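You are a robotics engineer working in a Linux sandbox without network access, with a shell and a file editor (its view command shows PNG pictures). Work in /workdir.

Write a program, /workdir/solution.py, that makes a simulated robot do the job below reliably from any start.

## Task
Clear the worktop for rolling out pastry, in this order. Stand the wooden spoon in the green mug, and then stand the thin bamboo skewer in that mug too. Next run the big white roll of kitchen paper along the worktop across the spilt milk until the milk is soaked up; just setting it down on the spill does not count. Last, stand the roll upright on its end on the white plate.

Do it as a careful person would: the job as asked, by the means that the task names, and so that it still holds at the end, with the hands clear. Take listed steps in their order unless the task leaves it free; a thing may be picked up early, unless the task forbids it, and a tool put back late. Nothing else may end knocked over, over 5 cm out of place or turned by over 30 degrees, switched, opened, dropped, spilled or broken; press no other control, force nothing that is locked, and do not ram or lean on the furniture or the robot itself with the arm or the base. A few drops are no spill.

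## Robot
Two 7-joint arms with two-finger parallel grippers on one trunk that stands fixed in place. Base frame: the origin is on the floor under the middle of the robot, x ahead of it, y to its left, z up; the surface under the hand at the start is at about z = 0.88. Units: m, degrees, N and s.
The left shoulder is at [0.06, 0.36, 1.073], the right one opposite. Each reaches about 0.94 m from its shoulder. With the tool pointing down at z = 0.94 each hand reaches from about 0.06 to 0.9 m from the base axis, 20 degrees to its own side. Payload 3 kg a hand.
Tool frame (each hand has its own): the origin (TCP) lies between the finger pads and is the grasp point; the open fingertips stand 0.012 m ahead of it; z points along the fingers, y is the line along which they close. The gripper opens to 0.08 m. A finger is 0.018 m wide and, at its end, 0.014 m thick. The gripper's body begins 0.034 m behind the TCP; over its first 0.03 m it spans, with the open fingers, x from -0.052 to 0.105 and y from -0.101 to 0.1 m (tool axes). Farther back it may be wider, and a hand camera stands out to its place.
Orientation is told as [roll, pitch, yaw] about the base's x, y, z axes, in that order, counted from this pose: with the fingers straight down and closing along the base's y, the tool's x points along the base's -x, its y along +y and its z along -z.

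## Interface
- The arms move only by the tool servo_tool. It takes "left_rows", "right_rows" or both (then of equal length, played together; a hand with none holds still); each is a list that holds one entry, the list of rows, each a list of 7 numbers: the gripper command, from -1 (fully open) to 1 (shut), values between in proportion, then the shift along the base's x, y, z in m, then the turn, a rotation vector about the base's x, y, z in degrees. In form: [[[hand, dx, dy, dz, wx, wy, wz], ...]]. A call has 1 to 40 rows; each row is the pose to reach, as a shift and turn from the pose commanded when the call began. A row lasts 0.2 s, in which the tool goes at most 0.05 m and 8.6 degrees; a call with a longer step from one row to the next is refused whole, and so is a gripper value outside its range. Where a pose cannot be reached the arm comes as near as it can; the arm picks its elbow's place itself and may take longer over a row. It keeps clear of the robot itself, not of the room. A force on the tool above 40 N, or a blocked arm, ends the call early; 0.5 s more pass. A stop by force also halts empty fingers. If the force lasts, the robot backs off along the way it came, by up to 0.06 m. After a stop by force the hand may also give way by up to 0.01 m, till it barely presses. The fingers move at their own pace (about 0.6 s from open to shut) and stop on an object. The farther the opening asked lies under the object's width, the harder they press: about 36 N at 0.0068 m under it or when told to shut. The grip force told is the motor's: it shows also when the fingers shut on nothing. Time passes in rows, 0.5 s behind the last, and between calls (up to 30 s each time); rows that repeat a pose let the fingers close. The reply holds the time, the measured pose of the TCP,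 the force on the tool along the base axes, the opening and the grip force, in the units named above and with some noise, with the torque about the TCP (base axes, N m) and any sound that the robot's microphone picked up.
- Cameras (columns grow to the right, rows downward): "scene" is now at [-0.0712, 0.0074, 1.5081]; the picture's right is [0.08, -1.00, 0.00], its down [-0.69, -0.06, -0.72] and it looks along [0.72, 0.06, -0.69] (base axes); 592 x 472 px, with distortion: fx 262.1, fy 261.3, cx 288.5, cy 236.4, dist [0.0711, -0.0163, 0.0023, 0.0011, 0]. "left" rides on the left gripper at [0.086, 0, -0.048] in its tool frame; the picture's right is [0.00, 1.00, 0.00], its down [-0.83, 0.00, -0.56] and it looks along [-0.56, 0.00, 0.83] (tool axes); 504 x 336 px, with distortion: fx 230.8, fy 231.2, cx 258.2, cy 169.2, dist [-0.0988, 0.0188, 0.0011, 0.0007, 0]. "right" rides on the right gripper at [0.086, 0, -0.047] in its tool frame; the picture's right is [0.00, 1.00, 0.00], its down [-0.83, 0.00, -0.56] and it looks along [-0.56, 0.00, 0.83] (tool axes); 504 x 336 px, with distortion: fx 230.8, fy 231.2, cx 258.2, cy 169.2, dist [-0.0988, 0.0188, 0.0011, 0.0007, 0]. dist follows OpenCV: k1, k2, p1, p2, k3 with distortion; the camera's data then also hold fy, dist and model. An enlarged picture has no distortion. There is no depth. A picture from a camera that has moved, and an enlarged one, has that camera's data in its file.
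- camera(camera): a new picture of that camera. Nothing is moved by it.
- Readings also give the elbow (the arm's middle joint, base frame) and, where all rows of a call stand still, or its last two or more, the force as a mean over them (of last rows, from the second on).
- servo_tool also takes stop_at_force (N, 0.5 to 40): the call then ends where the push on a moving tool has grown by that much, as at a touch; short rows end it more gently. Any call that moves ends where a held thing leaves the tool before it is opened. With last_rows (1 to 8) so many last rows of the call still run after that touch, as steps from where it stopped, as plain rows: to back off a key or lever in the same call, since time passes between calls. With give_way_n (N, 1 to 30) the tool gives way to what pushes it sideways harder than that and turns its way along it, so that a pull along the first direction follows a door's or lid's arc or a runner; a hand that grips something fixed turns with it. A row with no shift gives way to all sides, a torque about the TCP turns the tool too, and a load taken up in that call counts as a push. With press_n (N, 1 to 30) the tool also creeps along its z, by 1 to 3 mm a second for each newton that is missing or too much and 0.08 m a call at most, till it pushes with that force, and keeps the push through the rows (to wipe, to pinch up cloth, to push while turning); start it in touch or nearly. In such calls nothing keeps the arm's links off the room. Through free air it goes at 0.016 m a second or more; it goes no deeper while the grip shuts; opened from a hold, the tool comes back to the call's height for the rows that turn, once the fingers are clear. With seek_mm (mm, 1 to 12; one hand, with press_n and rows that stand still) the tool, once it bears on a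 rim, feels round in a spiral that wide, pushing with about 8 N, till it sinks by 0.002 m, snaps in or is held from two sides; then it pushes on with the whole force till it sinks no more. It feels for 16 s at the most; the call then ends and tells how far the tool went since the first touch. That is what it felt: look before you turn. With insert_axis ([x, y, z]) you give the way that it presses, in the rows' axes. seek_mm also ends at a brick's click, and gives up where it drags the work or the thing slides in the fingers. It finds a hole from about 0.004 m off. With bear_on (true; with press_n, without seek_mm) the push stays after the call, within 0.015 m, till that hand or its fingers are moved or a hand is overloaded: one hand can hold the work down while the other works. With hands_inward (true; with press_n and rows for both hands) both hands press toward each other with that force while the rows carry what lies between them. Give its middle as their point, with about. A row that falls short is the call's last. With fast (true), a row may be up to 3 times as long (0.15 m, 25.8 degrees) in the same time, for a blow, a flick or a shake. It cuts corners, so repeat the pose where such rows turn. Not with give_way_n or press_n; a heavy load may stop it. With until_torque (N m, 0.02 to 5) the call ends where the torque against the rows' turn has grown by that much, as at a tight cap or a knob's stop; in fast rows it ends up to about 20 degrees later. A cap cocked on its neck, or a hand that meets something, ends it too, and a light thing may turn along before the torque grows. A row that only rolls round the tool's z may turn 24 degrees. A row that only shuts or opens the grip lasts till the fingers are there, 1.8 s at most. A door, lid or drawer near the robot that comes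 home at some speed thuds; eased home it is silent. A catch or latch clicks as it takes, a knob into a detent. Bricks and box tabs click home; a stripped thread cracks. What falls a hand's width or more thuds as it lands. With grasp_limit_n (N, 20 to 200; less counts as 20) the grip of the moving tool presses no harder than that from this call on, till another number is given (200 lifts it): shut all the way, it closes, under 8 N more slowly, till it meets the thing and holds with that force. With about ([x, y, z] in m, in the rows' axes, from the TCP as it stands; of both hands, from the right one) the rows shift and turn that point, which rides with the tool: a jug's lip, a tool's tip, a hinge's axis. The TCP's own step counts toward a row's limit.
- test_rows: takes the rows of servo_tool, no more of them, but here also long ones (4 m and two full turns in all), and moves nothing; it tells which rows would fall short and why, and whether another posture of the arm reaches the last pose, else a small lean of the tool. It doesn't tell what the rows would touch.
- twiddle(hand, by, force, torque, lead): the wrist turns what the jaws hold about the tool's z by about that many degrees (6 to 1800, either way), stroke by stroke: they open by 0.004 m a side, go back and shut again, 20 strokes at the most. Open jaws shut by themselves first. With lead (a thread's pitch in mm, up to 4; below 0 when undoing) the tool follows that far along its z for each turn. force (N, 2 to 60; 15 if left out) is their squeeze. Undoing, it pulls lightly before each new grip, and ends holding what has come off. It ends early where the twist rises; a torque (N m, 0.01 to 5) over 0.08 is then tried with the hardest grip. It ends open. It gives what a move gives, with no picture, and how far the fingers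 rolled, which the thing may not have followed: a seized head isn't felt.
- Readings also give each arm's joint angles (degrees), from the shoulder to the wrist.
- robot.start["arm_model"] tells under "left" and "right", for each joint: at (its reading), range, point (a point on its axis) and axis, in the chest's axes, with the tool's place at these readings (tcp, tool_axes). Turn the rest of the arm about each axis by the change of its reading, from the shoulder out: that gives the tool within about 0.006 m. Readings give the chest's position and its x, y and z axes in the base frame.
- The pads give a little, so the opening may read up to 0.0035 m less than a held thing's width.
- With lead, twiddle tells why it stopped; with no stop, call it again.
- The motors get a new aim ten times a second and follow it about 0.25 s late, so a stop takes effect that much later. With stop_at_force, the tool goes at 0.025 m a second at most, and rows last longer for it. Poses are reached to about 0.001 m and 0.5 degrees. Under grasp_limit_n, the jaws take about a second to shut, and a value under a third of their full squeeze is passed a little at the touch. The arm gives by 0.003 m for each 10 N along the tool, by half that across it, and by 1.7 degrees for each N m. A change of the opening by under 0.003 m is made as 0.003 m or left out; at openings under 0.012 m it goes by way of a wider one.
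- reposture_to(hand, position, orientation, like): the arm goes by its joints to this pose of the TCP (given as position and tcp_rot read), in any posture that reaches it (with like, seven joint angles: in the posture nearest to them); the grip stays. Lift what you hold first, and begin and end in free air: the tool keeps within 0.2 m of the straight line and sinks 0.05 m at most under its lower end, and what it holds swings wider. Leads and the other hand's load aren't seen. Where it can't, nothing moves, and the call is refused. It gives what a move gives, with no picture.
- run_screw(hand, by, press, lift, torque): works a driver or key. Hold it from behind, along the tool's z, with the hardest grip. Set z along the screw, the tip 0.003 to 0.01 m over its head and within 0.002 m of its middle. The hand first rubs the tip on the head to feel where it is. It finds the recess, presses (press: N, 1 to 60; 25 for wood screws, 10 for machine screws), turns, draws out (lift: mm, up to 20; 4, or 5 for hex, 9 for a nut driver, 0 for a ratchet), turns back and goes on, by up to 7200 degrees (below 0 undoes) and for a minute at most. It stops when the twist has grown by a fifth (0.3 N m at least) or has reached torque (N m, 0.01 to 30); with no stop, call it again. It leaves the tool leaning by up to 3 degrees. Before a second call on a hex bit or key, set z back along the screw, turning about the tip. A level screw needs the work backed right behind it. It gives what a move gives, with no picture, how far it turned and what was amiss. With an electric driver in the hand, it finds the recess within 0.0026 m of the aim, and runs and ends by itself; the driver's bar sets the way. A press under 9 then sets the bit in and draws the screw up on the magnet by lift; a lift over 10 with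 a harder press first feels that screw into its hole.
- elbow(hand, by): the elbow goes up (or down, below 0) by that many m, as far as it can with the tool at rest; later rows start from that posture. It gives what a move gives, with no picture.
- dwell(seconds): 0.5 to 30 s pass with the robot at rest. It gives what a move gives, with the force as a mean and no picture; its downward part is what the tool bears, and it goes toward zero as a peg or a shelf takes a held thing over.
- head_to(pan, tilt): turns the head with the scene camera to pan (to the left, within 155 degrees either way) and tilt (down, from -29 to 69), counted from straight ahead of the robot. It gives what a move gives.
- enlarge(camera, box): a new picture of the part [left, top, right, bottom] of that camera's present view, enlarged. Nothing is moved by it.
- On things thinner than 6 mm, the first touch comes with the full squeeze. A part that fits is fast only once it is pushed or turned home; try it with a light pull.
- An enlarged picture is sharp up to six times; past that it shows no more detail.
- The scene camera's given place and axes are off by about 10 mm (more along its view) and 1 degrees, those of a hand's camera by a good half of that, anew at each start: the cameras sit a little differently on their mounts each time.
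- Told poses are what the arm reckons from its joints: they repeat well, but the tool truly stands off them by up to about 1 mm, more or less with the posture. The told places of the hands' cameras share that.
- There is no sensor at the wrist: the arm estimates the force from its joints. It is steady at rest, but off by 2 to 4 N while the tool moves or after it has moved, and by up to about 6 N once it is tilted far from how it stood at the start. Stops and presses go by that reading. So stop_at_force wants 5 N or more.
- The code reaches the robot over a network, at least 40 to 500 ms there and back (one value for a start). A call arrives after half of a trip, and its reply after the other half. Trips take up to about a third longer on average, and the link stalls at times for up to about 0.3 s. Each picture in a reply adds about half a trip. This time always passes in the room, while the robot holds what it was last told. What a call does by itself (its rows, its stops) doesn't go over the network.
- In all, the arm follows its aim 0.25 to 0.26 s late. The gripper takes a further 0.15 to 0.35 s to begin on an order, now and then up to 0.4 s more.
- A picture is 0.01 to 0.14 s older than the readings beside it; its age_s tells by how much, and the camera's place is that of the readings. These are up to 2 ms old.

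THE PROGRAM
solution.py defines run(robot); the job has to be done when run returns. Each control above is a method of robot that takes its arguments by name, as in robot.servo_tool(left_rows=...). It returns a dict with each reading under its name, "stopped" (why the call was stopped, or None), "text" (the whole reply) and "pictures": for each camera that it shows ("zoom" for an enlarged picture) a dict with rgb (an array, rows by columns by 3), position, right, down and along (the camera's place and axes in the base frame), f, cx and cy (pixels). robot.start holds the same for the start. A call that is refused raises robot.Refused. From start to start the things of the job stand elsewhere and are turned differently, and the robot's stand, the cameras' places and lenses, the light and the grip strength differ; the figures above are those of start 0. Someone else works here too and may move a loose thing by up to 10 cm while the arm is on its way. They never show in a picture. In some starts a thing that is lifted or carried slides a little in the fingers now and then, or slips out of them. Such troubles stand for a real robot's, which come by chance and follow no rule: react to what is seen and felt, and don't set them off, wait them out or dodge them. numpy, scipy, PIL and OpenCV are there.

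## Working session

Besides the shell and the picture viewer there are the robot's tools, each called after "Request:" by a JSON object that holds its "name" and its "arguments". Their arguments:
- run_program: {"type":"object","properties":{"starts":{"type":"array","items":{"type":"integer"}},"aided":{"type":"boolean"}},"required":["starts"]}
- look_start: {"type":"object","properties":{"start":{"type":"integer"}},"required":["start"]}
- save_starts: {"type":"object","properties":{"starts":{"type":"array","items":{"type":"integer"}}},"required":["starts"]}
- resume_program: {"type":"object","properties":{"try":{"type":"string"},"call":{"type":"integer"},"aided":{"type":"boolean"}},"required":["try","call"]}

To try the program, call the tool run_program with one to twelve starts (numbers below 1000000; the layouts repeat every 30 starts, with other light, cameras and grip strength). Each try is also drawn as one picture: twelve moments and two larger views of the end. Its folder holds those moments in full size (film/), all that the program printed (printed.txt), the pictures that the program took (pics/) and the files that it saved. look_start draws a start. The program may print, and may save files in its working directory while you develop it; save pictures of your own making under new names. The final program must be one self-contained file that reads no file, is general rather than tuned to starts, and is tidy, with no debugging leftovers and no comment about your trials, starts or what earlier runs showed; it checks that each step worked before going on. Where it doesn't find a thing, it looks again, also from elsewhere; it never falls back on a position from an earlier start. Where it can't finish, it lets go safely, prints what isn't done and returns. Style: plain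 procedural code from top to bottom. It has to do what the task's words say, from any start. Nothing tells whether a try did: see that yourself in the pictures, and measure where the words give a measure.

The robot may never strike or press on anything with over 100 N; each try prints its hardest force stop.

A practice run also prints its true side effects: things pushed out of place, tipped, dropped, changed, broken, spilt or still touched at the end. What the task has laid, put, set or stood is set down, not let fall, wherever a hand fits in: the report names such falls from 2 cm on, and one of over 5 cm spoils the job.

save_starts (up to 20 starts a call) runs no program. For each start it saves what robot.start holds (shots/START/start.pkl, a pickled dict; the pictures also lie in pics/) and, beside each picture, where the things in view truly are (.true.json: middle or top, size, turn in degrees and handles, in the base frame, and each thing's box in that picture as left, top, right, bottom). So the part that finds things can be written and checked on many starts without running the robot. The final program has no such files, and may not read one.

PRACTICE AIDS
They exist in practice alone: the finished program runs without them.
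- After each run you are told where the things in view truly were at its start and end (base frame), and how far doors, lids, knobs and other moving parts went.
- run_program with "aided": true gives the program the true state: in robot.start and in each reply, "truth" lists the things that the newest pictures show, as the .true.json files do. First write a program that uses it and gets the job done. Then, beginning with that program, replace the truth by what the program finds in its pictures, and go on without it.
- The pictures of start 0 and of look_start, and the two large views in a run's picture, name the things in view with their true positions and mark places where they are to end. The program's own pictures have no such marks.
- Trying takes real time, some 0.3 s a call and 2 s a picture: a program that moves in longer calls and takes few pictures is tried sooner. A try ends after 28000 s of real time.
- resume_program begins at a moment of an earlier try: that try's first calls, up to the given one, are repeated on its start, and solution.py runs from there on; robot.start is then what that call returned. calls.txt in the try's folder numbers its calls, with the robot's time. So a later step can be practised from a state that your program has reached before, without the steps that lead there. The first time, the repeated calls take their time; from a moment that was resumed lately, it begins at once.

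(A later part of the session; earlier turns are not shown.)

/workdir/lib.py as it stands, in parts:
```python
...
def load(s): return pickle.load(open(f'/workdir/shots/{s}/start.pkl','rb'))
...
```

View /tmp/m.png

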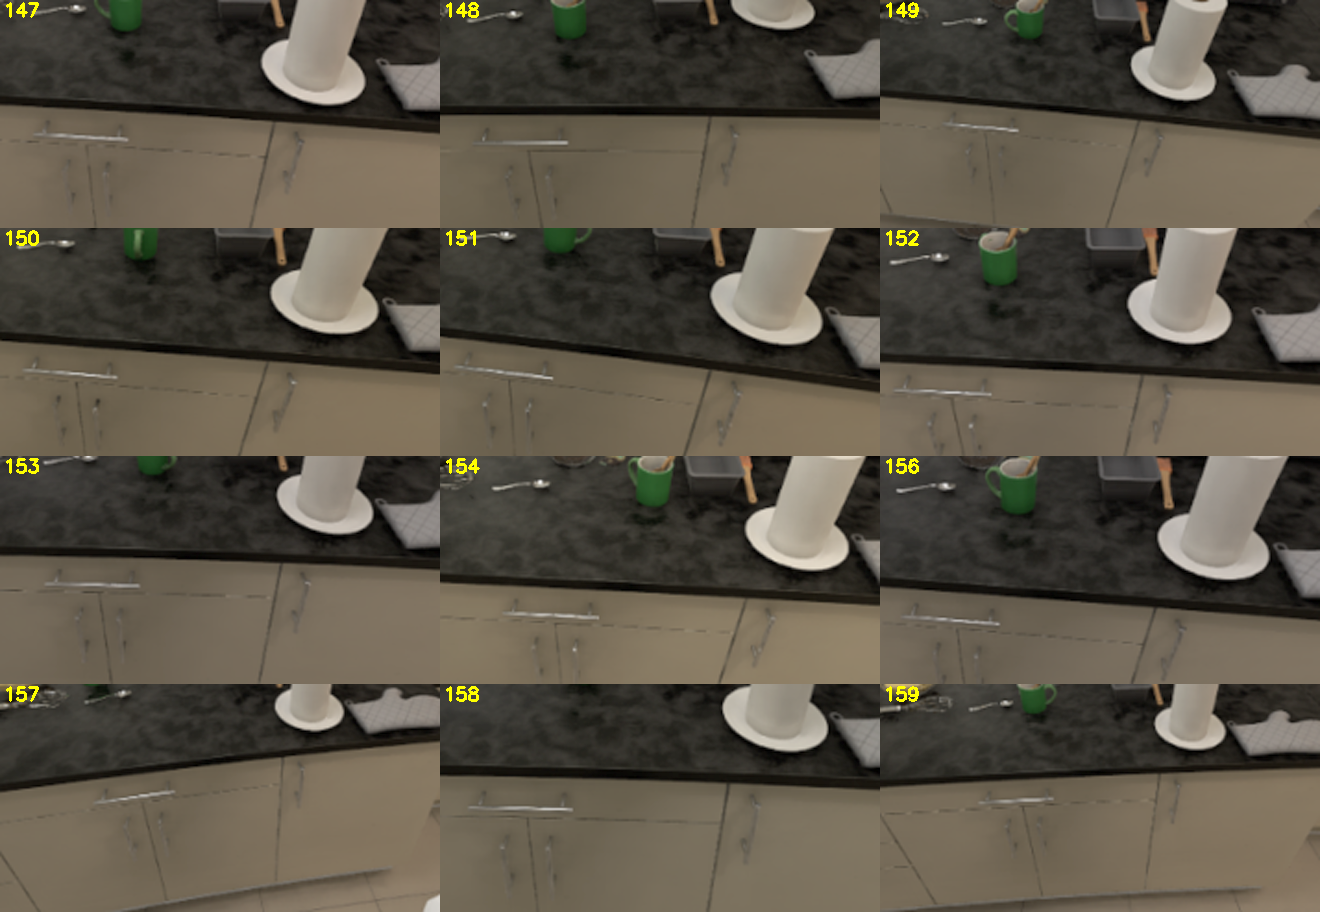

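Request:
{"name": "run_program", "arguments": {"starts": [160,161,162,163,164,165,166,167,168,170,172,173]}}

```text
start 160: the program ran to its end; ended at 319 s after 191 calls; force stops 0; side effects: none; picture: runs/028_start160/film.png
truly, at the start (base frame, m): wooden spoon middle [0.672, 0.357, 0.888], turned -64.0 degrees; mug middle [0.84, 0.102, 0.927], turned -90.0 degrees; bamboo skewer middle [0.665, 0.154, 0.882], turned 24.0 degrees; kitchen roll middle [0.71, -0.125, 0.995], turned 20.0 degrees; side plate middle [0.69, -0.35, 0.89], turned -90.0 degrees
truly, at the end (base frame, m): wooden spoon middle [0.862, 0.073, 1.012], turned 113.0 degrees; mug middle [0.84, 0.102, 0.927], turned -90.0 degrees; bamboo skewer middle [0.84, 0.089, 0.976], turned 131.0 degrees; kitchen roll middle [0.69, -0.351, 1.001], turned 19.0 degrees; side plate middle [0.69, -0.35, 0.89], turned -90.0 degrees; whisk middle [0.835, 0.51, 0.907], turned -87.0 degrees
truly, parts that move: baking cupboard drawer slides from 0 (shut) to 475 (open) mm: 0 at the start, 0 to 0 on the way, 0 at the end; top tool cabinet drawer slides from 0 (shut) to 475 (open) mm: 0 at the start, 0 to 0 on the way, 0 at the end; oven door turns from 0 (shut) to 88 (open) degrees: -0 at the start, -0 to -0 on the way, -0 at the end
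The job is done.

start 161: the program ran to its end; ended at 349 s after 208 calls; force stops 0; side effects: none; picture: runs/028_start161/film.png
truly, at the start (base frame, m): wooden spoon middle [0.661, 0.372, 0.888], turned -101.0 degrees; mug middle [0.789, 0.015, 0.927], turned -121.0 degrees; bamboo skewer middle [0.661, 0.195, 0.882], turned -2.0 degrees; kitchen roll middle [0.692, -0.133, 0.995], turned 92.0 degrees; side plate middle [0.594, -0.323, 0.89], turned -174.0 degrees; teaspoon middle [0.8, 0.26, 0.887], turned -82.0 degrees
truly, at the end (base frame, m): wooden spoon middle [0.82, -0.017, 1.012], turned 116.0 degrees; mug middle [0.789, 0.015, 0.927], turned -121.0 degrees; bamboo skewer middle [0.799, -0.004, 0.976], turned 133.0 degrees; kitchen roll middle [0.593, -0.322, 1.001], turned 94.0 degrees; side plate middle [0.594, -0.323, 0.89], turned -174.0 degrees; whisk middle [0.785, 0.51, 0.907], turned -87.0 degrees; oven door middle [0.997, -0.512, 1.023], turned to -0.0 degrees (shut 0.0, open 88.0); teaspoon middle [0.8, 0.26, 0.887], turned -82.0 degrees
truly, parts that move: oven door turns from 0 (shut) to 88 (open) degrees: -0 at the start, -0 to -0 on the way, -0 at the end; baking cupboard drawer slides from 0 (shut) to 475 (open) mm: 0 at the start, 0 to 0 on the way, 0 at the end; top tool cabinet drawer slides from 0 (shut) to 475 (open) mm: 0 at the start, 0 to 0 on the way, 0 at the end
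The job is done.

start 162: the program ran to its end; ended at 255 s after 158 calls; force stops 0; side effects: none; picture: runs/028_start162/film.png
truly, at the start (base frame, m): wooden spoon middle [0.649, 0.471, 0.888], turned 87.0 degrees; mug middle [0.783, 0.176, 0.927], turned -65.0 degrees; bamboo skewer middle [0.537, 0.37, 0.882], turned 87.0 degrees; kitchen roll middle [0.607, -0.048, 0.995], turned 148.0 degrees; side plate middle [0.578, -0.243, 0.89], turned -177.0 degrees
truly, at the end (base frame, m): wooden spoon middle [0.805, 0.15, 1.012], turned 125.0 degrees; mug middle [0.782, 0.176, 0.927], turned -65.0 degrees; bamboo skewer middle [0.802, 0.169, 0.983], turned 93.0 degrees; kitchen roll middle [0.576, -0.244, 1.001], turned 149.0 degrees; side plate middle [0.578, -0.243, 0.89], turned -177.0 degrees; oven glove middle [0.606, -0.519, 0.894], turned -86.0 degrees; teaspoon middle [0.8, 0.36, 0.887], turned -82.0 degrees; oven door middle [0.997, -0.412, 1.023], turned to -0.0 degrees (shut 0.0, open 88.0); whisk middle [0.785, 0.61, 0.907], turned -87.0 degrees
truly, parts that move: oven door turns from 0 (shut) to 88 (open) degrees: -0 at the start, -0 to -0 on the way, -0 at the end; baking cupboard drawer slides from 0 (shut) to 475 (open) mm: 0 at the start, 0 to 0 on the way, 0 at the end
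The job is done.

start 163: the program ran to its end; ended at 312 s after 182 calls; force stops 0; side effects: none; picture: runs/028_start163/film.png
truly, at the start (base frame, m): wooden spoon middle [0.713, 0.438, 0.888], turned -89.0 degrees; mug middle [0.817, 0.102, 0.927], turned -172.0 degrees; bamboo skewer middle [0.629, 0.343, 0.882], turned -79.0 degrees; kitchen roll middle [0.612, -0.09, 0.995], turned -84.0 degrees; side plate middle [0.69, -0.3, 0.89], turned -90.0 degrees
truly, at the end (base frame, m): wooden spoon middle [0.861, 0.06, 1.012], turned 121.0 degrees; mug middle [0.817, 0.102, 0.927], turned -172.0 degrees; bamboo skewer middle [0.86, 0.08, 0.982], turned -93.0 degrees; kitchen roll middle [0.69, -0.3, 1.001], turned -84.0 degrees; side plate middle [0.69, -0.3, 0.89], turned -90.0 degrees; oven glove middle [0.656, -0.569, 0.894], turned -86.0 degrees; whisk middle [0.835, 0.56, 0.907], turned -87.0 degrees
truly, parts that move: baking cupboard drawer slides from 0 (shut) to 475 (open) mm: 0 at the start, 0 to 0 on the way, 0 at the end; top tool cabinet drawer slides from 0 (shut) to 475 (open) mm: 0 at the start, 0 to 0 on the way, 0 at the end; oven door turns from 0 (shut) to 88 (open) degrees: -0 at the start, -0 to -0 on the way, -0 at the end
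The job is done.

start 164: the program ran to its end; ended at 291 s after 195 calls; force stops 0; side effects: none; picture: runs/028_start164/film.png
truly, at the start (base frame, m): wooden spoon middle [0.75, 0.42, 0.888], turned -90.0 degrees; mug middle [0.826, 0.09, 0.927], turned 107.0 degrees; bamboo skewer middle [0.658, 0.448, 0.882], turned 83.0 degrees; kitchen roll middle [0.689, -0.065, 0.995], turned 83.0 degrees; side plate middle [0.69, -0.3, 0.89], turned -90.0 degrees
truly, at the end (base frame, m): wooden spoon middle [0.855, 0.027, 1.013], turned 119.0 degrees; mug middle [0.826, 0.09, 0.927], turned 107.0 degrees; bamboo skewer middle [0.834, 0.039, 0.978], turned 140.0 degrees; kitchen roll middle [0.689, -0.299, 1.001], turned 84.0 degrees; side plate middle [0.69, -0.3, 0.89], turned -90.0 degrees; oven glove middle [0.656, -0.569, 0.894], turned -86.0 degrees; whisk middle [0.835, 0.56, 0.907], turned -87.0 degrees
truly, parts that move: baking cupboard drawer slides from 0 (shut) to 475 (open) mm: 0 at the start, 0 to 0 on the way, 0 at the end; top tool cabinet drawer slides from 0 (shut) to 475 (open) mm: 0 at the start, 0 to 0 on the way, 0 at the end; oven door turns from 0 (shut) to 88 (open) degrees: -0 at the start, -0 to -0 on the way, -0 at the end
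The job is done.

start 165: the program ran to its end; ended at 255 s after 161 calls; force stops 0; side effects: none; picture: runs/028_start165/film.png
truly, at the start (base frame, m): wooden spoon middle [0.679, 0.53, 0.888], turned 87.0 degrees; mug middle [0.792, 0.165, 0.927], turned -77.0 degrees; bamboo skewer middle [0.594, 0.553, 0.882], turned 68.0 degrees; kitchen roll middle [0.626, -0.047, 0.995], turned -162.0 degrees; side plate middle [0.64, -0.25, 0.89], turned -90.0 degrees; teaspoon middle [0.8, 0.36, 0.887], turned -82.0 degrees
truly, at the end (base frame, m): wooden spoon middle [0.82, 0.141, 1.012], turned 127.0 degrees; mug middle [0.792, 0.165, 0.927], turned -77.0 degrees; bamboo skewer middle [0.817, 0.164, 0.978], turned 101.0 degrees; kitchen roll middle [0.639, -0.251, 1.001], turned -164.0 degrees; side plate middle [0.64, -0.25, 0.89], turned -90.0 degrees; oven glove middle [0.607, -0.519, 0.894], turned -86.0 degrees; teaspoon middle [0.8, 0.36, 0.887], turned -82.0 degrees; oven door middle [0.997, -0.411, 1.023], turned to -0.0 degrees (shut 0.0, open 88.0); whisk middle [0.785, 0.61, 0.907], turned -87.0 degrees
truly, parts that move: oven door turns from 0 (shut) to 88 (open) degrees: -0 at the start, -0 to -0 on the way, -0 at the end; baking cupboard drawer slides from 0 (shut) to 475 (open) mm: 0 at the start, 0 to 0 on the way, 0 at the end
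The job is done.

start 166: the program ran to its end; ended at 366 s after 194 calls; force stops 0; side effects: none; picture: runs/028_start166/film.png
truly, at the start (base frame, m): wooden spoon middle [0.781, 0.328, 0.888], turned 85.0 degrees; mug middle [0.876, 0.077, 0.927], turned -57.0 degrees; bamboo skewer middle [0.643, 0.321, 0.882], turned -87.0 degrees; kitchen roll middle [0.69, -0.13, 0.995], turned 139.0 degrees; side plate middle [0.745, -0.338, 0.89], turned -1.0 degrees
truly, at the end (base frame, m): wooden spoon middle [0.893, 0.047, 1.012], turned 121.0 degrees; mug middle [0.876, 0.077, 0.927], turned -57.0 degrees; bamboo skewer middle [0.895, 0.075, 0.974], turned -69.0 degrees; kitchen roll middle [0.744, -0.338, 1.001], turned 142.0 degrees; side plate middle [0.745, -0.338, 0.89], turned -1.0 degrees
truly, parts that move: baking cupboard drawer slides from 0 (shut) to 475 (open) mm: 0 at the start, 0 to 0 on the way, 0 at the end; oven door turns from 0 (shut) to 88 (open) degrees: -0 at the start, -0 to -0 on the way, -0 at the end
The job is done.

start 167: the program ran to its end; ended at 299 s after 170 calls; force stops 0; side effects: none; picture: runs/028_start167/film.png
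truly, at the start (base frame, m): wooden spoon middle [0.719, 0.57, 0.888], turned 85.0 degrees; mug middle [0.835, 0.097, 0.927], turned 166.0 degrees; bamboo skewer middle [0.667, 0.213, 0.882], turned 2.0 degrees; kitchen roll middle [0.711, -0.127, 0.995], turned -7.0 degrees; side plate middle [0.69, -0.35, 0.89], turned -90.0 degrees; loaf tin middle [0.955, -0.195, 0.915], turned 2.0 degrees
truly, at the end (base frame, m): wooden spoon middle [0.876, 0.047, 1.012], turned 119.0 degrees; mug middle [0.835, 0.097, 0.927], turned 166.0 degrees; bamboo skewer middle [0.879, 0.072, 0.976], turned 101.0 degrees; kitchen roll middle [0.69, -0.349, 1.001], turned -5.0 degrees; side plate middle [0.69, -0.35, 0.89], turned -90.0 degrees; whisk middle [0.835, 0.51, 0.907], turned -87.0 degrees
truly, parts that move: top tool cabinet drawer slides from 0 (shut) to 475 (open) mm: 0 at the start, 0 to 0 on the way, 0 at the end; baking cupboard drawer slides from 0 (shut) to 475 (open) mm: 0 at the start, 0 to 0 on the way, 0 at the end; kitchen scale tare button slides from 0 (shut) to 2 (open) mm: -0 at the start, -0 to -0 on the way, -0 at the end; second tool cabinet drawer slides from 0 (shut) to 475 (open) mm: 0 at the start, 0 to 0 on the way, 0 at the end; oven door turns from 0 (shut) to 88 (open) degrees: -0 at the start, -0 to -0 on the way, -0 at the end
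The job is done.

start 168: the program ran to its end; ended at 895 s after 513 calls; force stops 38, the hardest at 40 N; side effects: none; picture: runs/028_start168/film.png
truly, at the start (base frame, m): wooden spoon middle [0.696, 0.312, 0.888], turned 90.0 degrees; mug middle [0.888, -0.01, 0.927], turned -89.0 degrees; bamboo skewer middle [0.598, 0.41, 0.882], turned 66.0 degrees; kitchen roll middle [0.605, -0.112, 0.995], turned 28.0 degrees; side plate middle [0.69, -0.35, 0.89], turned -90.0 degrees; teaspoon middle [0.85, 0.26, 0.887], turned -82.0 degrees
truly, at the end (base frame, m): wooden spoon middle [0.911, -0.039, 1.012], turned 114.0 degrees; mug middle [0.888, -0.01, 0.927], turned -89.0 degrees; bamboo skewer middle [0.826, -0.068, 0.882], turned 86.0 degrees; kitchen roll middle [0.599, -0.103, 0.995], turned 38.0 degrees; side plate middle [0.69, -0.35, 0.89], turned -90.0 degrees; whisk middle [0.835, 0.51, 0.907], turned -87.0 degrees
truly, parts that move: baking cupboard drawer slides from 0 (shut) to 475 (open) mm: 0 at the start, 0 to 0 on the way, 0 at the end
Not done: stand the skewer in the mug; soak up the milk; stand the roll on the plate

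start 170: the program ran to its end; ended at 409 s after 216 calls; force stops 0; side effects: none; picture: runs/028_start170/film.png
truly, at the start (base frame, m): wooden spoon middle [0.699, 0.305, 0.888], turned -81.0 degrees; mug middle [0.84, 0.152, 0.927], turned -90.0 degrees; bamboo skewer middle [0.592, 0.375, 0.882], turned 72.0 degrees; kitchen roll middle [0.732, -0.085, 0.995], turned -113.0 degrees; side plate middle [0.627, -0.279, 0.89], turned -180.0 degrees
truly, at the end (base frame, m): wooden spoon middle [0.872, 0.13, 1.012], turned 127.0 degrees; mug middle [0.84, 0.152, 0.927], turned -90.0 degrees; bamboo skewer middle [0.854, 0.137, 0.983], turned -24.0 degrees; kitchen roll middle [0.626, -0.282, 1.001], turned -113.0 degrees; side plate middle [0.627, -0.279, 0.89], turned -180.0 degrees; oven glove middle [0.656, -0.569, 0.894], turned -86.0 degrees; whisk middle [0.835, 0.56, 0.907], turned -87.0 degrees
truly, parts that move: baking cupboard drawer slides from 0 (shut) to 475 (open) mm: 0 at the start, 0 to 0 on the way, 0 at the end
The job is done.

start 172: the program ran to its end; ended at 362 s after 203 calls; force stops 0; side effects: none; picture: runs/028_start172/film.png
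truly, at the start (base frame, m): wooden spoon middle [0.685, 0.457, 0.888], turned -89.0 degrees; mug middle [0.781, -0.023, 0.927], turned 147.0 degrees; bamboo skewer middle [0.624, 0.235, 0.882], turned -81.0 degrees; kitchen roll middle [0.614, -0.118, 0.995], turned -175.0 degrees; side plate middle [0.604, -0.315, 0.89], turned -82.0 degrees; teaspoon middle [0.8, 0.26, 0.887], turned -82.0 degrees; whisk middle [0.785, 0.51, 0.907], turned -87.0 degrees
truly, at the end (base frame, m): wooden spoon middle [0.805, -0.083, 1.012], turned 104.0 degrees; mug middle [0.781, -0.023, 0.927], turned 148.0 degrees; bamboo skewer middle [0.793, -0.067, 0.983], turned 138.0 degrees; kitchen roll middle [0.601, -0.317, 1.001], turned -172.0 degrees; side plate middle [0.604, -0.315, 0.89], turned -82.0 degrees; whisk middle [0.785, 0.51, 0.907], turned -87.0 degrees; oven door middle [0.997, -0.512, 1.023], turned to -0.0 degrees (shut 0.0, open 88.0); teaspoon middle [0.8, 0.26, 0.887], turned -82.0 degrees
truly, parts that move: oven door turns from 0 (shut) to 88 (open) degrees: -0 at the start, -0 to -0 on the way, -0 at the end; top tool cabinet drawer slides from 0 (shut) to 475 (open) mm: 0 at the start, 0 to 0 on the way, 0 at the end; baking cupboard drawer slides from 0 (shut) to 475 (open) mm: 0 at the start, 0 to 0 on the way, 0 at the end; second tool cabinet drawer slides from 0 (shut) to 475 (open) mm: 0 at the start, 0 to 0 on the way, 0 at the end
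The job is done.

start 173: the program ran to its end; ended at 271 s after 159 calls; force stops 0; side effects: none; picture: runs/028_start173/film.png
truly, at the start (base frame, m): wooden spoon middle [0.598, 0.62, 0.888], turned -132.0 degrees; mug middle [0.769, 0.115, 0.927], turned -71.0 degrees; bamboo skewer middle [0.624, 0.264, 0.882], turned -83.0 degrees; kitchen roll middle [0.666, -0.061, 0.995], turned -68.0 degrees; side plate middle [0.64, -0.3, 0.89], turned -90.0 degrees; teaspoon middle [0.8, 0.31, 0.887], turned -82.0 degrees
truly, at the end (base frame, m): wooden spoon middle [0.792, 0.089, 1.012], turned 124.0 degrees; mug middle [0.769, 0.115, 0.927], turned -71.0 degrees; bamboo skewer middle [0.771, 0.099, 0.979], turned 152.0 degrees; kitchen roll middle [0.638, -0.3, 1.001], turned -66.0 degrees; side plate middle [0.64, -0.3, 0.89], turned -90.0 degrees; whisk middle [0.785, 0.56, 0.907], turned -87.0 degrees; teaspoon middle [0.8, 0.31, 0.887], turned -82.0 degrees; oven door middle [0.997, -0.462, 1.023], turned to -0.0 degrees (shut 0.0, open 88.0); oven glove middle [0.606, -0.569, 0.894], turned -86.0 degrees
truly, parts that move: oven door turns from 0 (shut) to 88 (open) degrees: -0 at the start, -0 to -0 on the way, -0 at the end; top tool cabinet drawer slides from 0 (shut) to 475 (open) mm: 0 at the start, 0 to 0 on the way, 0 at the end; second tool cabinet drawer slides from 0 (shut) to 475 (open) mm: 0 at the start, 0 to 0 on the way, 0 at the end; kitchen scale tare button slides from 0 (shut) to 2 (open) mm: -0 at the start, -0 to -0 on the way, -0 at the end; baking cupboard drawer slides from 0 (shut) to 475 (open) mm: 0 at the start, 0 to 0 on the way, 0 at the end
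The job is done.
```

View /workdir/runs/028_start168/film.png

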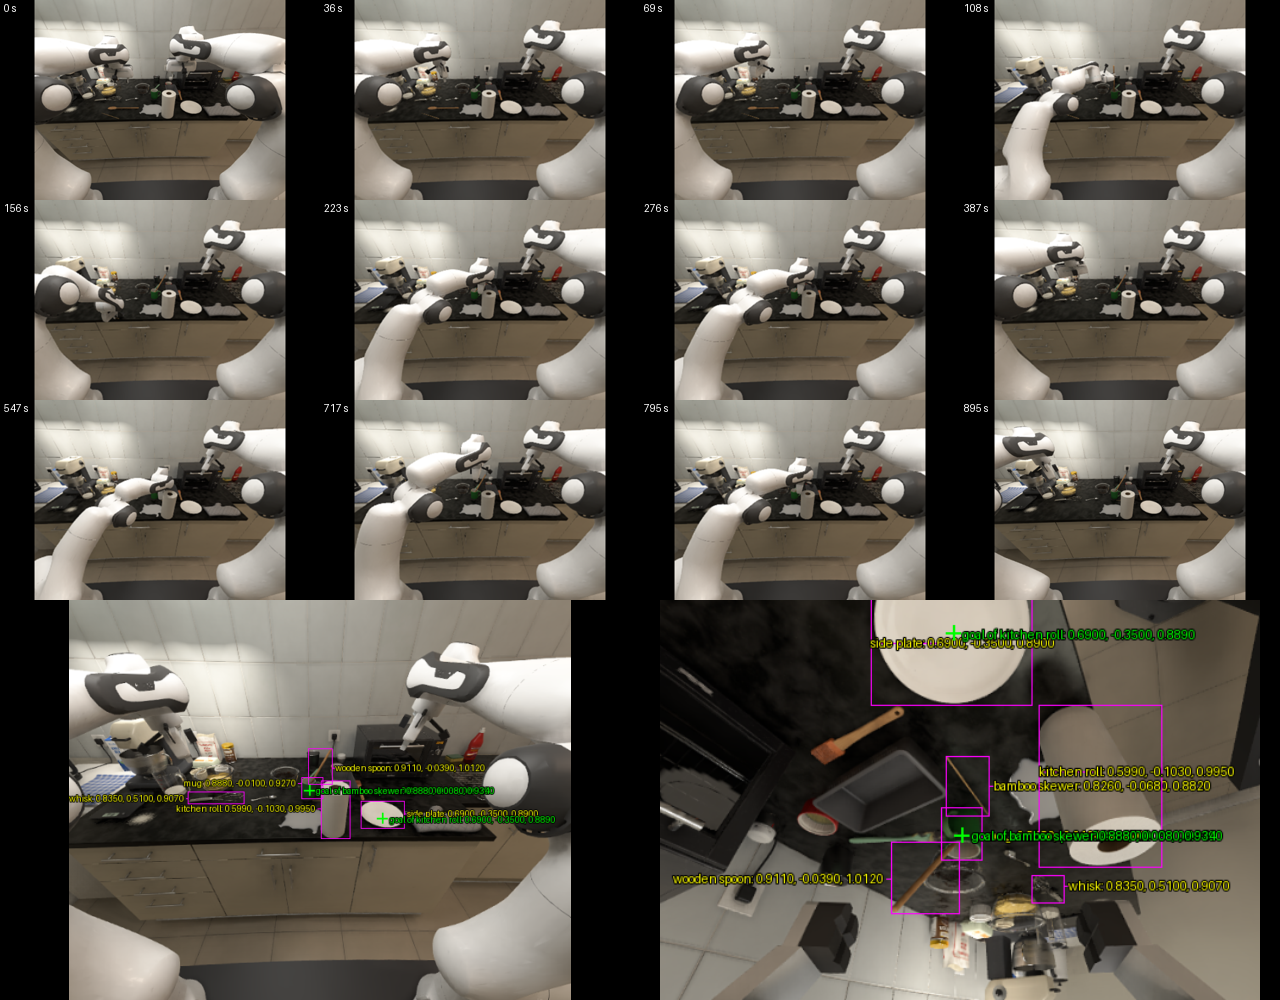

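```bash
cd /workdir; awk '$2>118 && $2<275{printf "%s:%s%s ", $1, $2, substr($4,1,1)}' runs/028_start168/calls.txt; echo; python3 - <<'EOF'
import glob,json
for f in sorted(glob.glob('/workdir/runs/028_start168/pics/*left.json'))[6:26]:
    j=json.load(open(f)); print(f[-13:-10],[round(v,2) for v in j['position']],end=' | ')
EOF
ls runs/028_start168/pics | grep png | sed -n 26,62p | sed 's/.png//' | tr '\n' ' '
```

```text
53:119.8s 54:120.2e 55:120.8c 56:121.4c 57:122.0e 58:127.6s 59:132.6s 60:134.4s 61:139.8s 62:141.7s 63:142.1c 64:142.6e 65:144.1s 66:148.3s 67:148.8c 68:151.1s 69:153.7s 70:156.2s 71:158.0s 72:161.0s 73:165.7s 74:166.1e 75:166.7c 76:167.2e 77:171.5s 78:173.6s 79:176.3s 80:181.6s 81:186.2s 82:186.6e 83:187.1c 84:187.6c 85:188.2c 86:188.7e 87:189.2e 88:189.7e 89:190.2c 90:190.8c 91:193.7s 92:194.1c 93:199.0s 94:199.4c 95:204.4s 96:206.4s 97:211.9s 98:213.8s 99:214.2c 100:214.7e 101:218.1s 102:218.5c 103:219.0e 104:222.5s 105:222.9c 106:223.4e 107:226.8s 108:227.3c 109:227.8e 110:231.3s 111:231.6c 112:232.1e 113:235.6s 114:235.9c 115:236.4e 116:238.2s 117:240.0s 118:246.2s 119:248.7s 120:249.0e 121:249.5c 122:250.0c 123:250.7c 124:251.1e 125:251.8e 126:252.3e 127:252.8c 128:253.4c 129:256.3s 130:256.8c 131:261.8s 132:262.1c 133:267.3s 134:268.7s 135:274.0s 
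038 [0.7, 0.15, 1.05] | 043 [0.7, 0.16, 0.96] | 072 [0.83, 0.12, 1.22] | 083 [0.54, 0.27, 1.05] | 088 [0.54, 0.27, 0.96] | 108 [0.55, 0.5, 1.27] | 110 [0.55, 0.5, 1.27] | 114 [0.55, 0.5, 1.27] | 117 [0.55, 0.5, 1.27] | 120 [0.73, 0.34, 1.26] | 126 [0.67, -0.14, 1.12] | 129 [0.67, -0.15, 1.12] | 132 [0.67, -0.15, 1.12] | 136 [0.67, -0.15, 1.12] | 139 [0.67, -0.15, 1.12] | 143 [0.67, -0.15, 1.12] | 151 [0.55, 0.5, 1.27] | 153 [0.55, 0.5, 1.27] | 157 [0.55, 0.5, 1.27] | 160 [0.55, 0.5, 1.27] | 065_right 071_zoom 072_left 073_right 075_zoom 083_left 084_zoom 088_left 097_zoom 098_right 099_zoom 107_zoom 108_left 109_right 110_left 111_zoom 112_zoom 113_zoom 114_left 115_right 117_left 120_left 126_left 127_zoom 129_left 130_zoom 132_left 133_zoom 136_left 137_zoom 139_left 140_zoom 143_left 144_zoom 150_zoom 151_left 152_right 
```

```bash
cd /workdir && ls && wc -l src/*.py solution.py && cmp solution.py final_024.py && echo same && cat src/a_head.py src/e_robot.py
```

```text
__pycache__
build.sh
core0.py
dev
e1.py
e2.py
e3.py
e4.py
e5.py
e6.py
e7.py
ed.py
final_024.py
kin.py
lg
lib.py
mont.py
pics
runs
shots
sm
solution.py
src
src_020
start0
tab.py
    54 src/a_head.py
   251 src/b_vision.py
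   130 src/c_sticks.py
    84 src/d_map.py
    12 src/dbg.py
   222 src/e_robot.py
   314 src/f_stand.py
   200 src/g_roll.py
    37 src/h_run.py
  1268 solution.py
  2572 total
same
"""Clear the worktop: spoon and skewer into the mug, mop up the milk with the roll, stand the roll on the plate."""
import cv2
import numpy as np
from scipy.spatial.transform import Rotation

# Sizes of the things (m).
TOP = 0.88                  # height of the worktop
MUG_RADIUS, MUG_INNER, MUG_RIM, MUG_FLOOR = 0.039, 0.035, TOP + 0.095, TOP + 0.004
ROLL_RADIUS, ROLL_CORE, ROLL_HEIGHT = 0.056, 0.021, 0.23
PLATE_RADIUS, PLATE_RIM, PLATE_WELL = 0.099, TOP + 0.02, TOP + 0.006
LENGTH = {"spoon": 0.299, "skewer": 0.2}
SHAFT = 0.0085              # half the width of the spoon's handle, with its blur in a picture
WORK_AREA = (0.40, 1.10, -0.60, 0.85)       # x from, x to, y from, y to
WITHIN_REACH = (0.42, 0.98, -0.50, 0.85)

UP = np.array([0.0, 0.0, 1.0])
HANDS = ("left", "right")
CAMERAS = ("left", "right", "scene")

# What the program has learnt in this run: readings, camera errors, where things were last seen.
S = {}


# ---------------------------------------------------------------- geometry

def unit(v):
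    return np.asarray(v, float) / max(np.linalg.norm(v), 1e-9)


def heading(degrees):
    return np.array([np.cos(np.radians(degrees)), np.sin(np.radians(degrees)), 0.0])


def azimuth(v):
    return float(np.degrees(np.arctan2(v[1], v[0])))


def wrap(degrees):
    return (degrees + 180) % 360 - 180


def at(p, z):
    return np.array([p[0], p[1], z])


def apart(a, b):
    """Level distance between points (or arrays of points)."""
    return np.linalg.norm(np.asarray(a)[..., :2] - np.asarray(b)[..., :2], axis=-1)


def turn(axis, degrees):
    return Rotation.from_rotvec(unit(axis) * np.radians(degrees)).as_matrix()


# ---------------------------------------------------------------- moving and looking

SHOULDER = {"left": np.array([0.06, 0.36, 1.073]), "right": np.array([0.06, -0.36, 1.073])}
SIDE = {"left": 1, "right": -1}
REACH = 0.708               # from shoulder to wrist, a little short of the stretched arm
CRUISE = TOP + 0.33         # at this height the fingers pass over the roll and the standing spoon
FINGERTIPS = 0.012          # ahead of the tool's origin
FINGERS_DOWN = np.diag([-1.0, 1.0, -1.0])

# Hand, place, yaw and pitch from which its camera overlooks the worktop; the last of each hand is where it waits.
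VIEWPOINTS = [("right", (0.62, -0.15, 1.27), 0, 0), ("right", (0.64, -0.14, 1.25), -60, 0),
              ("right", (0.6, -0.2, 1.25), 150, 0), ("right", (0.64, -0.2, 1.25), 70, 0),
              ("right", (0.66, -0.36, 1.27), 60, -15),
              ("left", (0.62, 0.25, 1.22), 0, 0), ("left", (0.66, 0.25, 1.21), 90, 0),
              ("left", (0.68, 0.25, 1.21), -90, 0), ("left", (0.66, 0.3, 1.21), -150, 0),
              ("left", (0.6, 0.42, 1.24), -60, -10)]


def wrist(yaw, pitch=0):
    """Tool axes: fingers down with the camera facing toward yaw, then raised by pitch with the camera on top."""
    return turn(UP, yaw) @ turn([0, 1, 0], pitch) @ FINGERS_DOWN


def act(name, **arguments):
    """Call a control and keep its readings; a refused move counts as one that was stopped."""
    try:
        reply = getattr(S["robot"], name)(**arguments)
    except S["robot"].Refused as refusal:
        log("REFUSED", name, refusal)  #DBG
        return dict(S["now"], stopped=str(refusal), text="")
    if "left_position" in reply:
        S["now"] = reply
    return reply


def pose(hand):
    turned = Rotation.from_euler("xyz", S["now"][hand + "_tcp_rot"], degrees=True).as_matrix()
    return np.array(S["now"][hand + "_position"]), turned @ FINGERS_DOWN


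def opening(hand):
    return S["now"][hand + "_opening"]


def spare_reach(hand, position, rotation):
    offset = position - 0.207 * rotation[:, 2] - SHOULDER[hand]
    along = offset @ rotation[:, 2]
    return REACH - np.hypot(along, np.linalg.norm(offset - np.multiply.outer(along, rotation[:, 2]), axis=-1) - 0.088)


def drawn_in(hand, position, rotation):
    """The position, moved toward the shoulder as far as the arm needs."""
    for _ in range(60):
        if spare_reach(hand, position, rotation) < 0:
            position = position + 0.005 * unit(at(SHOULDER[hand] - position, 0))
    return position


def twist(hand, position, yaw):
    """A yaw as the last joint has to take it: from the arm's own direction, within that joint's single turn."""
    return wrap(SIDE[hand] * (yaw - azimuth(position - SHOULDER[hand])) + 18) - 18


def strain(hand, position, rotation):
    """By how much a pose asks too much of the arm's length or of its last joint; nought if it is comfortable."""
    offset, spare = position - 0.207 * rotation[:, 2] - SHOULDER[hand], spare_reach(hand, position, rotation)
    span = REACH - spare
    slope = 12 + np.degrees(np.arccos(min(1, (span ** 2 + 0.0475) / (0.786 * span))))
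    forearm = turn(np.cross(UP, offset), slope) @ offset @ rotation
    return max(0, -spare) + max(0, SIDE[hand] * azimuth(-forearm) - 100) / 1000


def move(hand, *waypoints, step=0.03, level=False, **options):
    """Lead the tool through (position, rotation) waypoints; level keeps height and attitude. False if stopped."""
    position, rotation = pose(hand)
    path = []
    for goal, facing in waypoints:
        yaw, new_yaw = azimuth(rotation[:, 1]) - 90, azimuth(facing[:, 1]) - 90
        swing = wrap(new_yaw - yaw)
        if abs(swing) > 25:
            wanted = SIDE[hand] * (twist(hand, goal, new_yaw) - twist(hand, position, yaw))
            swing += 360 * round((wanted - swing) / 360)
        rest = Rotation.from_matrix(turn(UP, -swing) @ facing @ rotation.T).as_rotvec(degrees=True)
        count = 1 + int(max(np.linalg.norm(goal - position) / step,
                            (abs(swing) + np.linalg.norm(rest)) / min(7.5, 400 * step)))
        path += [(position + (goal - position) * share,
                  turn(UP, swing * share) @ Rotation.from_rotvec(rest * share, degrees=True).as_matrix() @ rotation)
                 for share in np.arange(1, count + 1) / count]
        position, rotation = goal, facing
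    path.append(path[-1])
    for first in range(0, len(path), 22):
        position, rotation = pose(hand)
        rows = np.array([[S["grip"][hand], *(p - position),
                          *Rotation.from_matrix(r @ rotation.T).as_rotvec(degrees=True)]
                         for p, r in path[first:first + 22]])
        if level:
            rows[:, 3:] = 0
        reply = act("servo_tool", **{hand + "_rows": [rows.tolist()]}, **options)
        trace(hand, reply)  #DBG
        if reply["stopped"] or "out of reach" in reply["text"]:
            return False
    return True


def shift(hand, by, **options):
    position, rotation = pose(hand)
    return move(hand, (position + by, rotation), **options)


def touch_down(hand, height, step):
    """Lower the tool until it bears at about this height. The force reading is noisy, so a stop above it is retried."""
    position, rotation = pose(hand)
    for _ in range(3):
        move(hand, (at(position, height - 0.004), rotation), step=step, stop_at_force=5)
        if pose(hand)[0][2] < height + 0.0015:
            break


def travel(hand, goal, facing):
    """Go up, point the fingers down, go across above everything, and down to the goal."""
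    position, rotation = pose(hand)
    goal = np.array(goal, float)
    yaw = azimuth(rotation[:, 1]) - 90
    if rotation[2, 2] > -0.9:
        yaw -= SIDE[hand] * max(0, twist(hand, position, yaw) - 90)
    corners = [(position, rotation), (position, wrist(yaw)), (goal, facing)]
    high = [(drawn_in(hand, at(p, max(p[2], CRUISE)), r), r) for p, r in corners]
    return move(hand, *high, (drawn_in(hand, goal, facing), facing), step=0.04)


def set_fingers(hand, width, force=200):
    S["grip"][hand] = float(np.clip(1 - width / 0.04, -1, 1))
    act("servo_tool", **{hand + "_rows": [[[S["grip"][hand], 0, 0, 0, 0, 0, 0]] * 3]}, grasp_limit_n=force)
    trace(hand, S["now"])  #DBG


def raise_elbow(hand):
    """Turning far round swings the elbow aside; bring it back over the arm."""
    position, elbow = pose(hand)[0], np.array(S["now"][hand + "_elbow"])
    if off_segment(elbow, 2 * SHOULDER[hand] - position, position) > 0.07:
        act("elbow", hand=hand, by=0.1)


def park(hand):
    """Take the empty hand to where it waits, with the arm in its plain posture."""
    place, yaw, pitch = [view[1:] for view in VIEWPOINTS if view[0] == hand][-1]
    arrived = np.linalg.norm(pose(hand)[0] - place) < 0.01 or travel(hand, place, wrist(yaw, pitch))
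    if pose(hand)[0][2] > CRUISE - 0.03 and not (arrived and abs(S["now"][hand + "_joint angles"][2]) < 30):
        plain = [-SIDE[hand] * azimuth(place - SHOULDER[hand]), 10, 0, 90, 0, 90, twist(hand, np.array(place), yaw)]
        act("reposture_to", hand=hand, position=list(place), orientation=[0, pitch, yaw],
            like=[float(angle) for angle in plain])
        trace(hand, S["now"])  #DBG


def snap(camera):
    S["picture"][camera] = dict(act("camera", camera=camera)["pictures"][camera], camera=camera)
    return S["picture"][camera]


def closeup(points, margin):
    """An enlarged scene picture of these points and what is within the margin of them."""
    whole = S["picture"]["scene"]
    corners = np.array(np.meshgrid(*[[-margin, margin]] * 2, 0)).reshape(3, -1).T @ eye(whole)[1]
    uv = project(whole, np.reshape(points, (-1, 1, 3)) + corners).reshape(-1, 2)
    size = np.array(whole["rgb"].shape[1::-1])
    low = np.clip(uv.min(0), 0, size - 24)
    box = [int(v) for v in (*low, *np.clip(uv.max(0), low + 24, size))]
    return dict(act("enlarge", camera="scene", box=box)["pictures"]["zoom"], camera="scene", dark=darkness(whole))


def overview():
    """The left and the right half of the worktop, enlarged."""
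    return [closeup([[x, y, TOP] for x in (0.5, 1.0) for y in half], 0.04) for half in ((0.1, 0.8), (-0.5, 0.25))]


def search(finder):
    """Look from one viewpoint after another with the empty hands, until the finder makes something of the pictures."""
    pics = overview() + [snap(hand) for hand in HANDS]
    found = finder(pics)
    for hand in HANDS:
        if found is None and S["grip"][hand] < 1:
            park(hand)
    for hand, place, *angles in VIEWPOINTS[::-1]:
        if found is None and max(S["grip"].values()) < 1:
            travel(hand, place, wrist(*angles))
            pics = pics[-3:] + [snap(hand)]
            found = finder(pics)
            park(hand)
    return found


def locate(thing, cameras=(), rises=(0,)):
    """Look anew for the mug, the roll or the plate, first near its last place. True if it was found."""
    place, margin = S[thing], 0.24 if thing == "plate" else 0.18
    pics = [closeup(place, margin)] + [snap(camera) for camera in cameras]
    found = find_round(pics, thing, place[2], around(place, margin + 0.04), rises)
    if found is None:
        found = search(lambda more: find_round(more, thing, place[2], WORK_AREA, rises))
    log("locate", thing, found, None if found is None else round(1000 * apart(found, place), 1))  #DBG
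    if found is not None:
        S[thing] = found
    return found is not None


def survey():
    """Look over the worktop from all viewpoints, calibrate the cameras and find everything."""
    pics = overview() + [S["picture"][hand] for hand in HANDS]
    for hand, place, *angles in VIEWPOINTS:
        travel(hand, place, wrist(*angles))
        pics.append(snap(hand))
    keep("survey", pics)  #DBG
    balance_white(pics)
    if not calibrate(pics):
        return False
    for thing, z in (("mug", MUG_RIM), ("roll", TOP + ROLL_HEIGHT), ("plate", PLATE_RIM)):
        S[thing] = find_round(pics, thing, z)
    for thing in LENGTH:
        S[thing] = find_lying(pics, thing)
    log("survey", {k: S[k] for k in ("mug", "roll", "plate", "spoon", "skewer")})  #DBG
    return all(S[thing] is not None for thing in ("mug", "roll", "plate", *LENGTH)) and map_worktop(pics)
```

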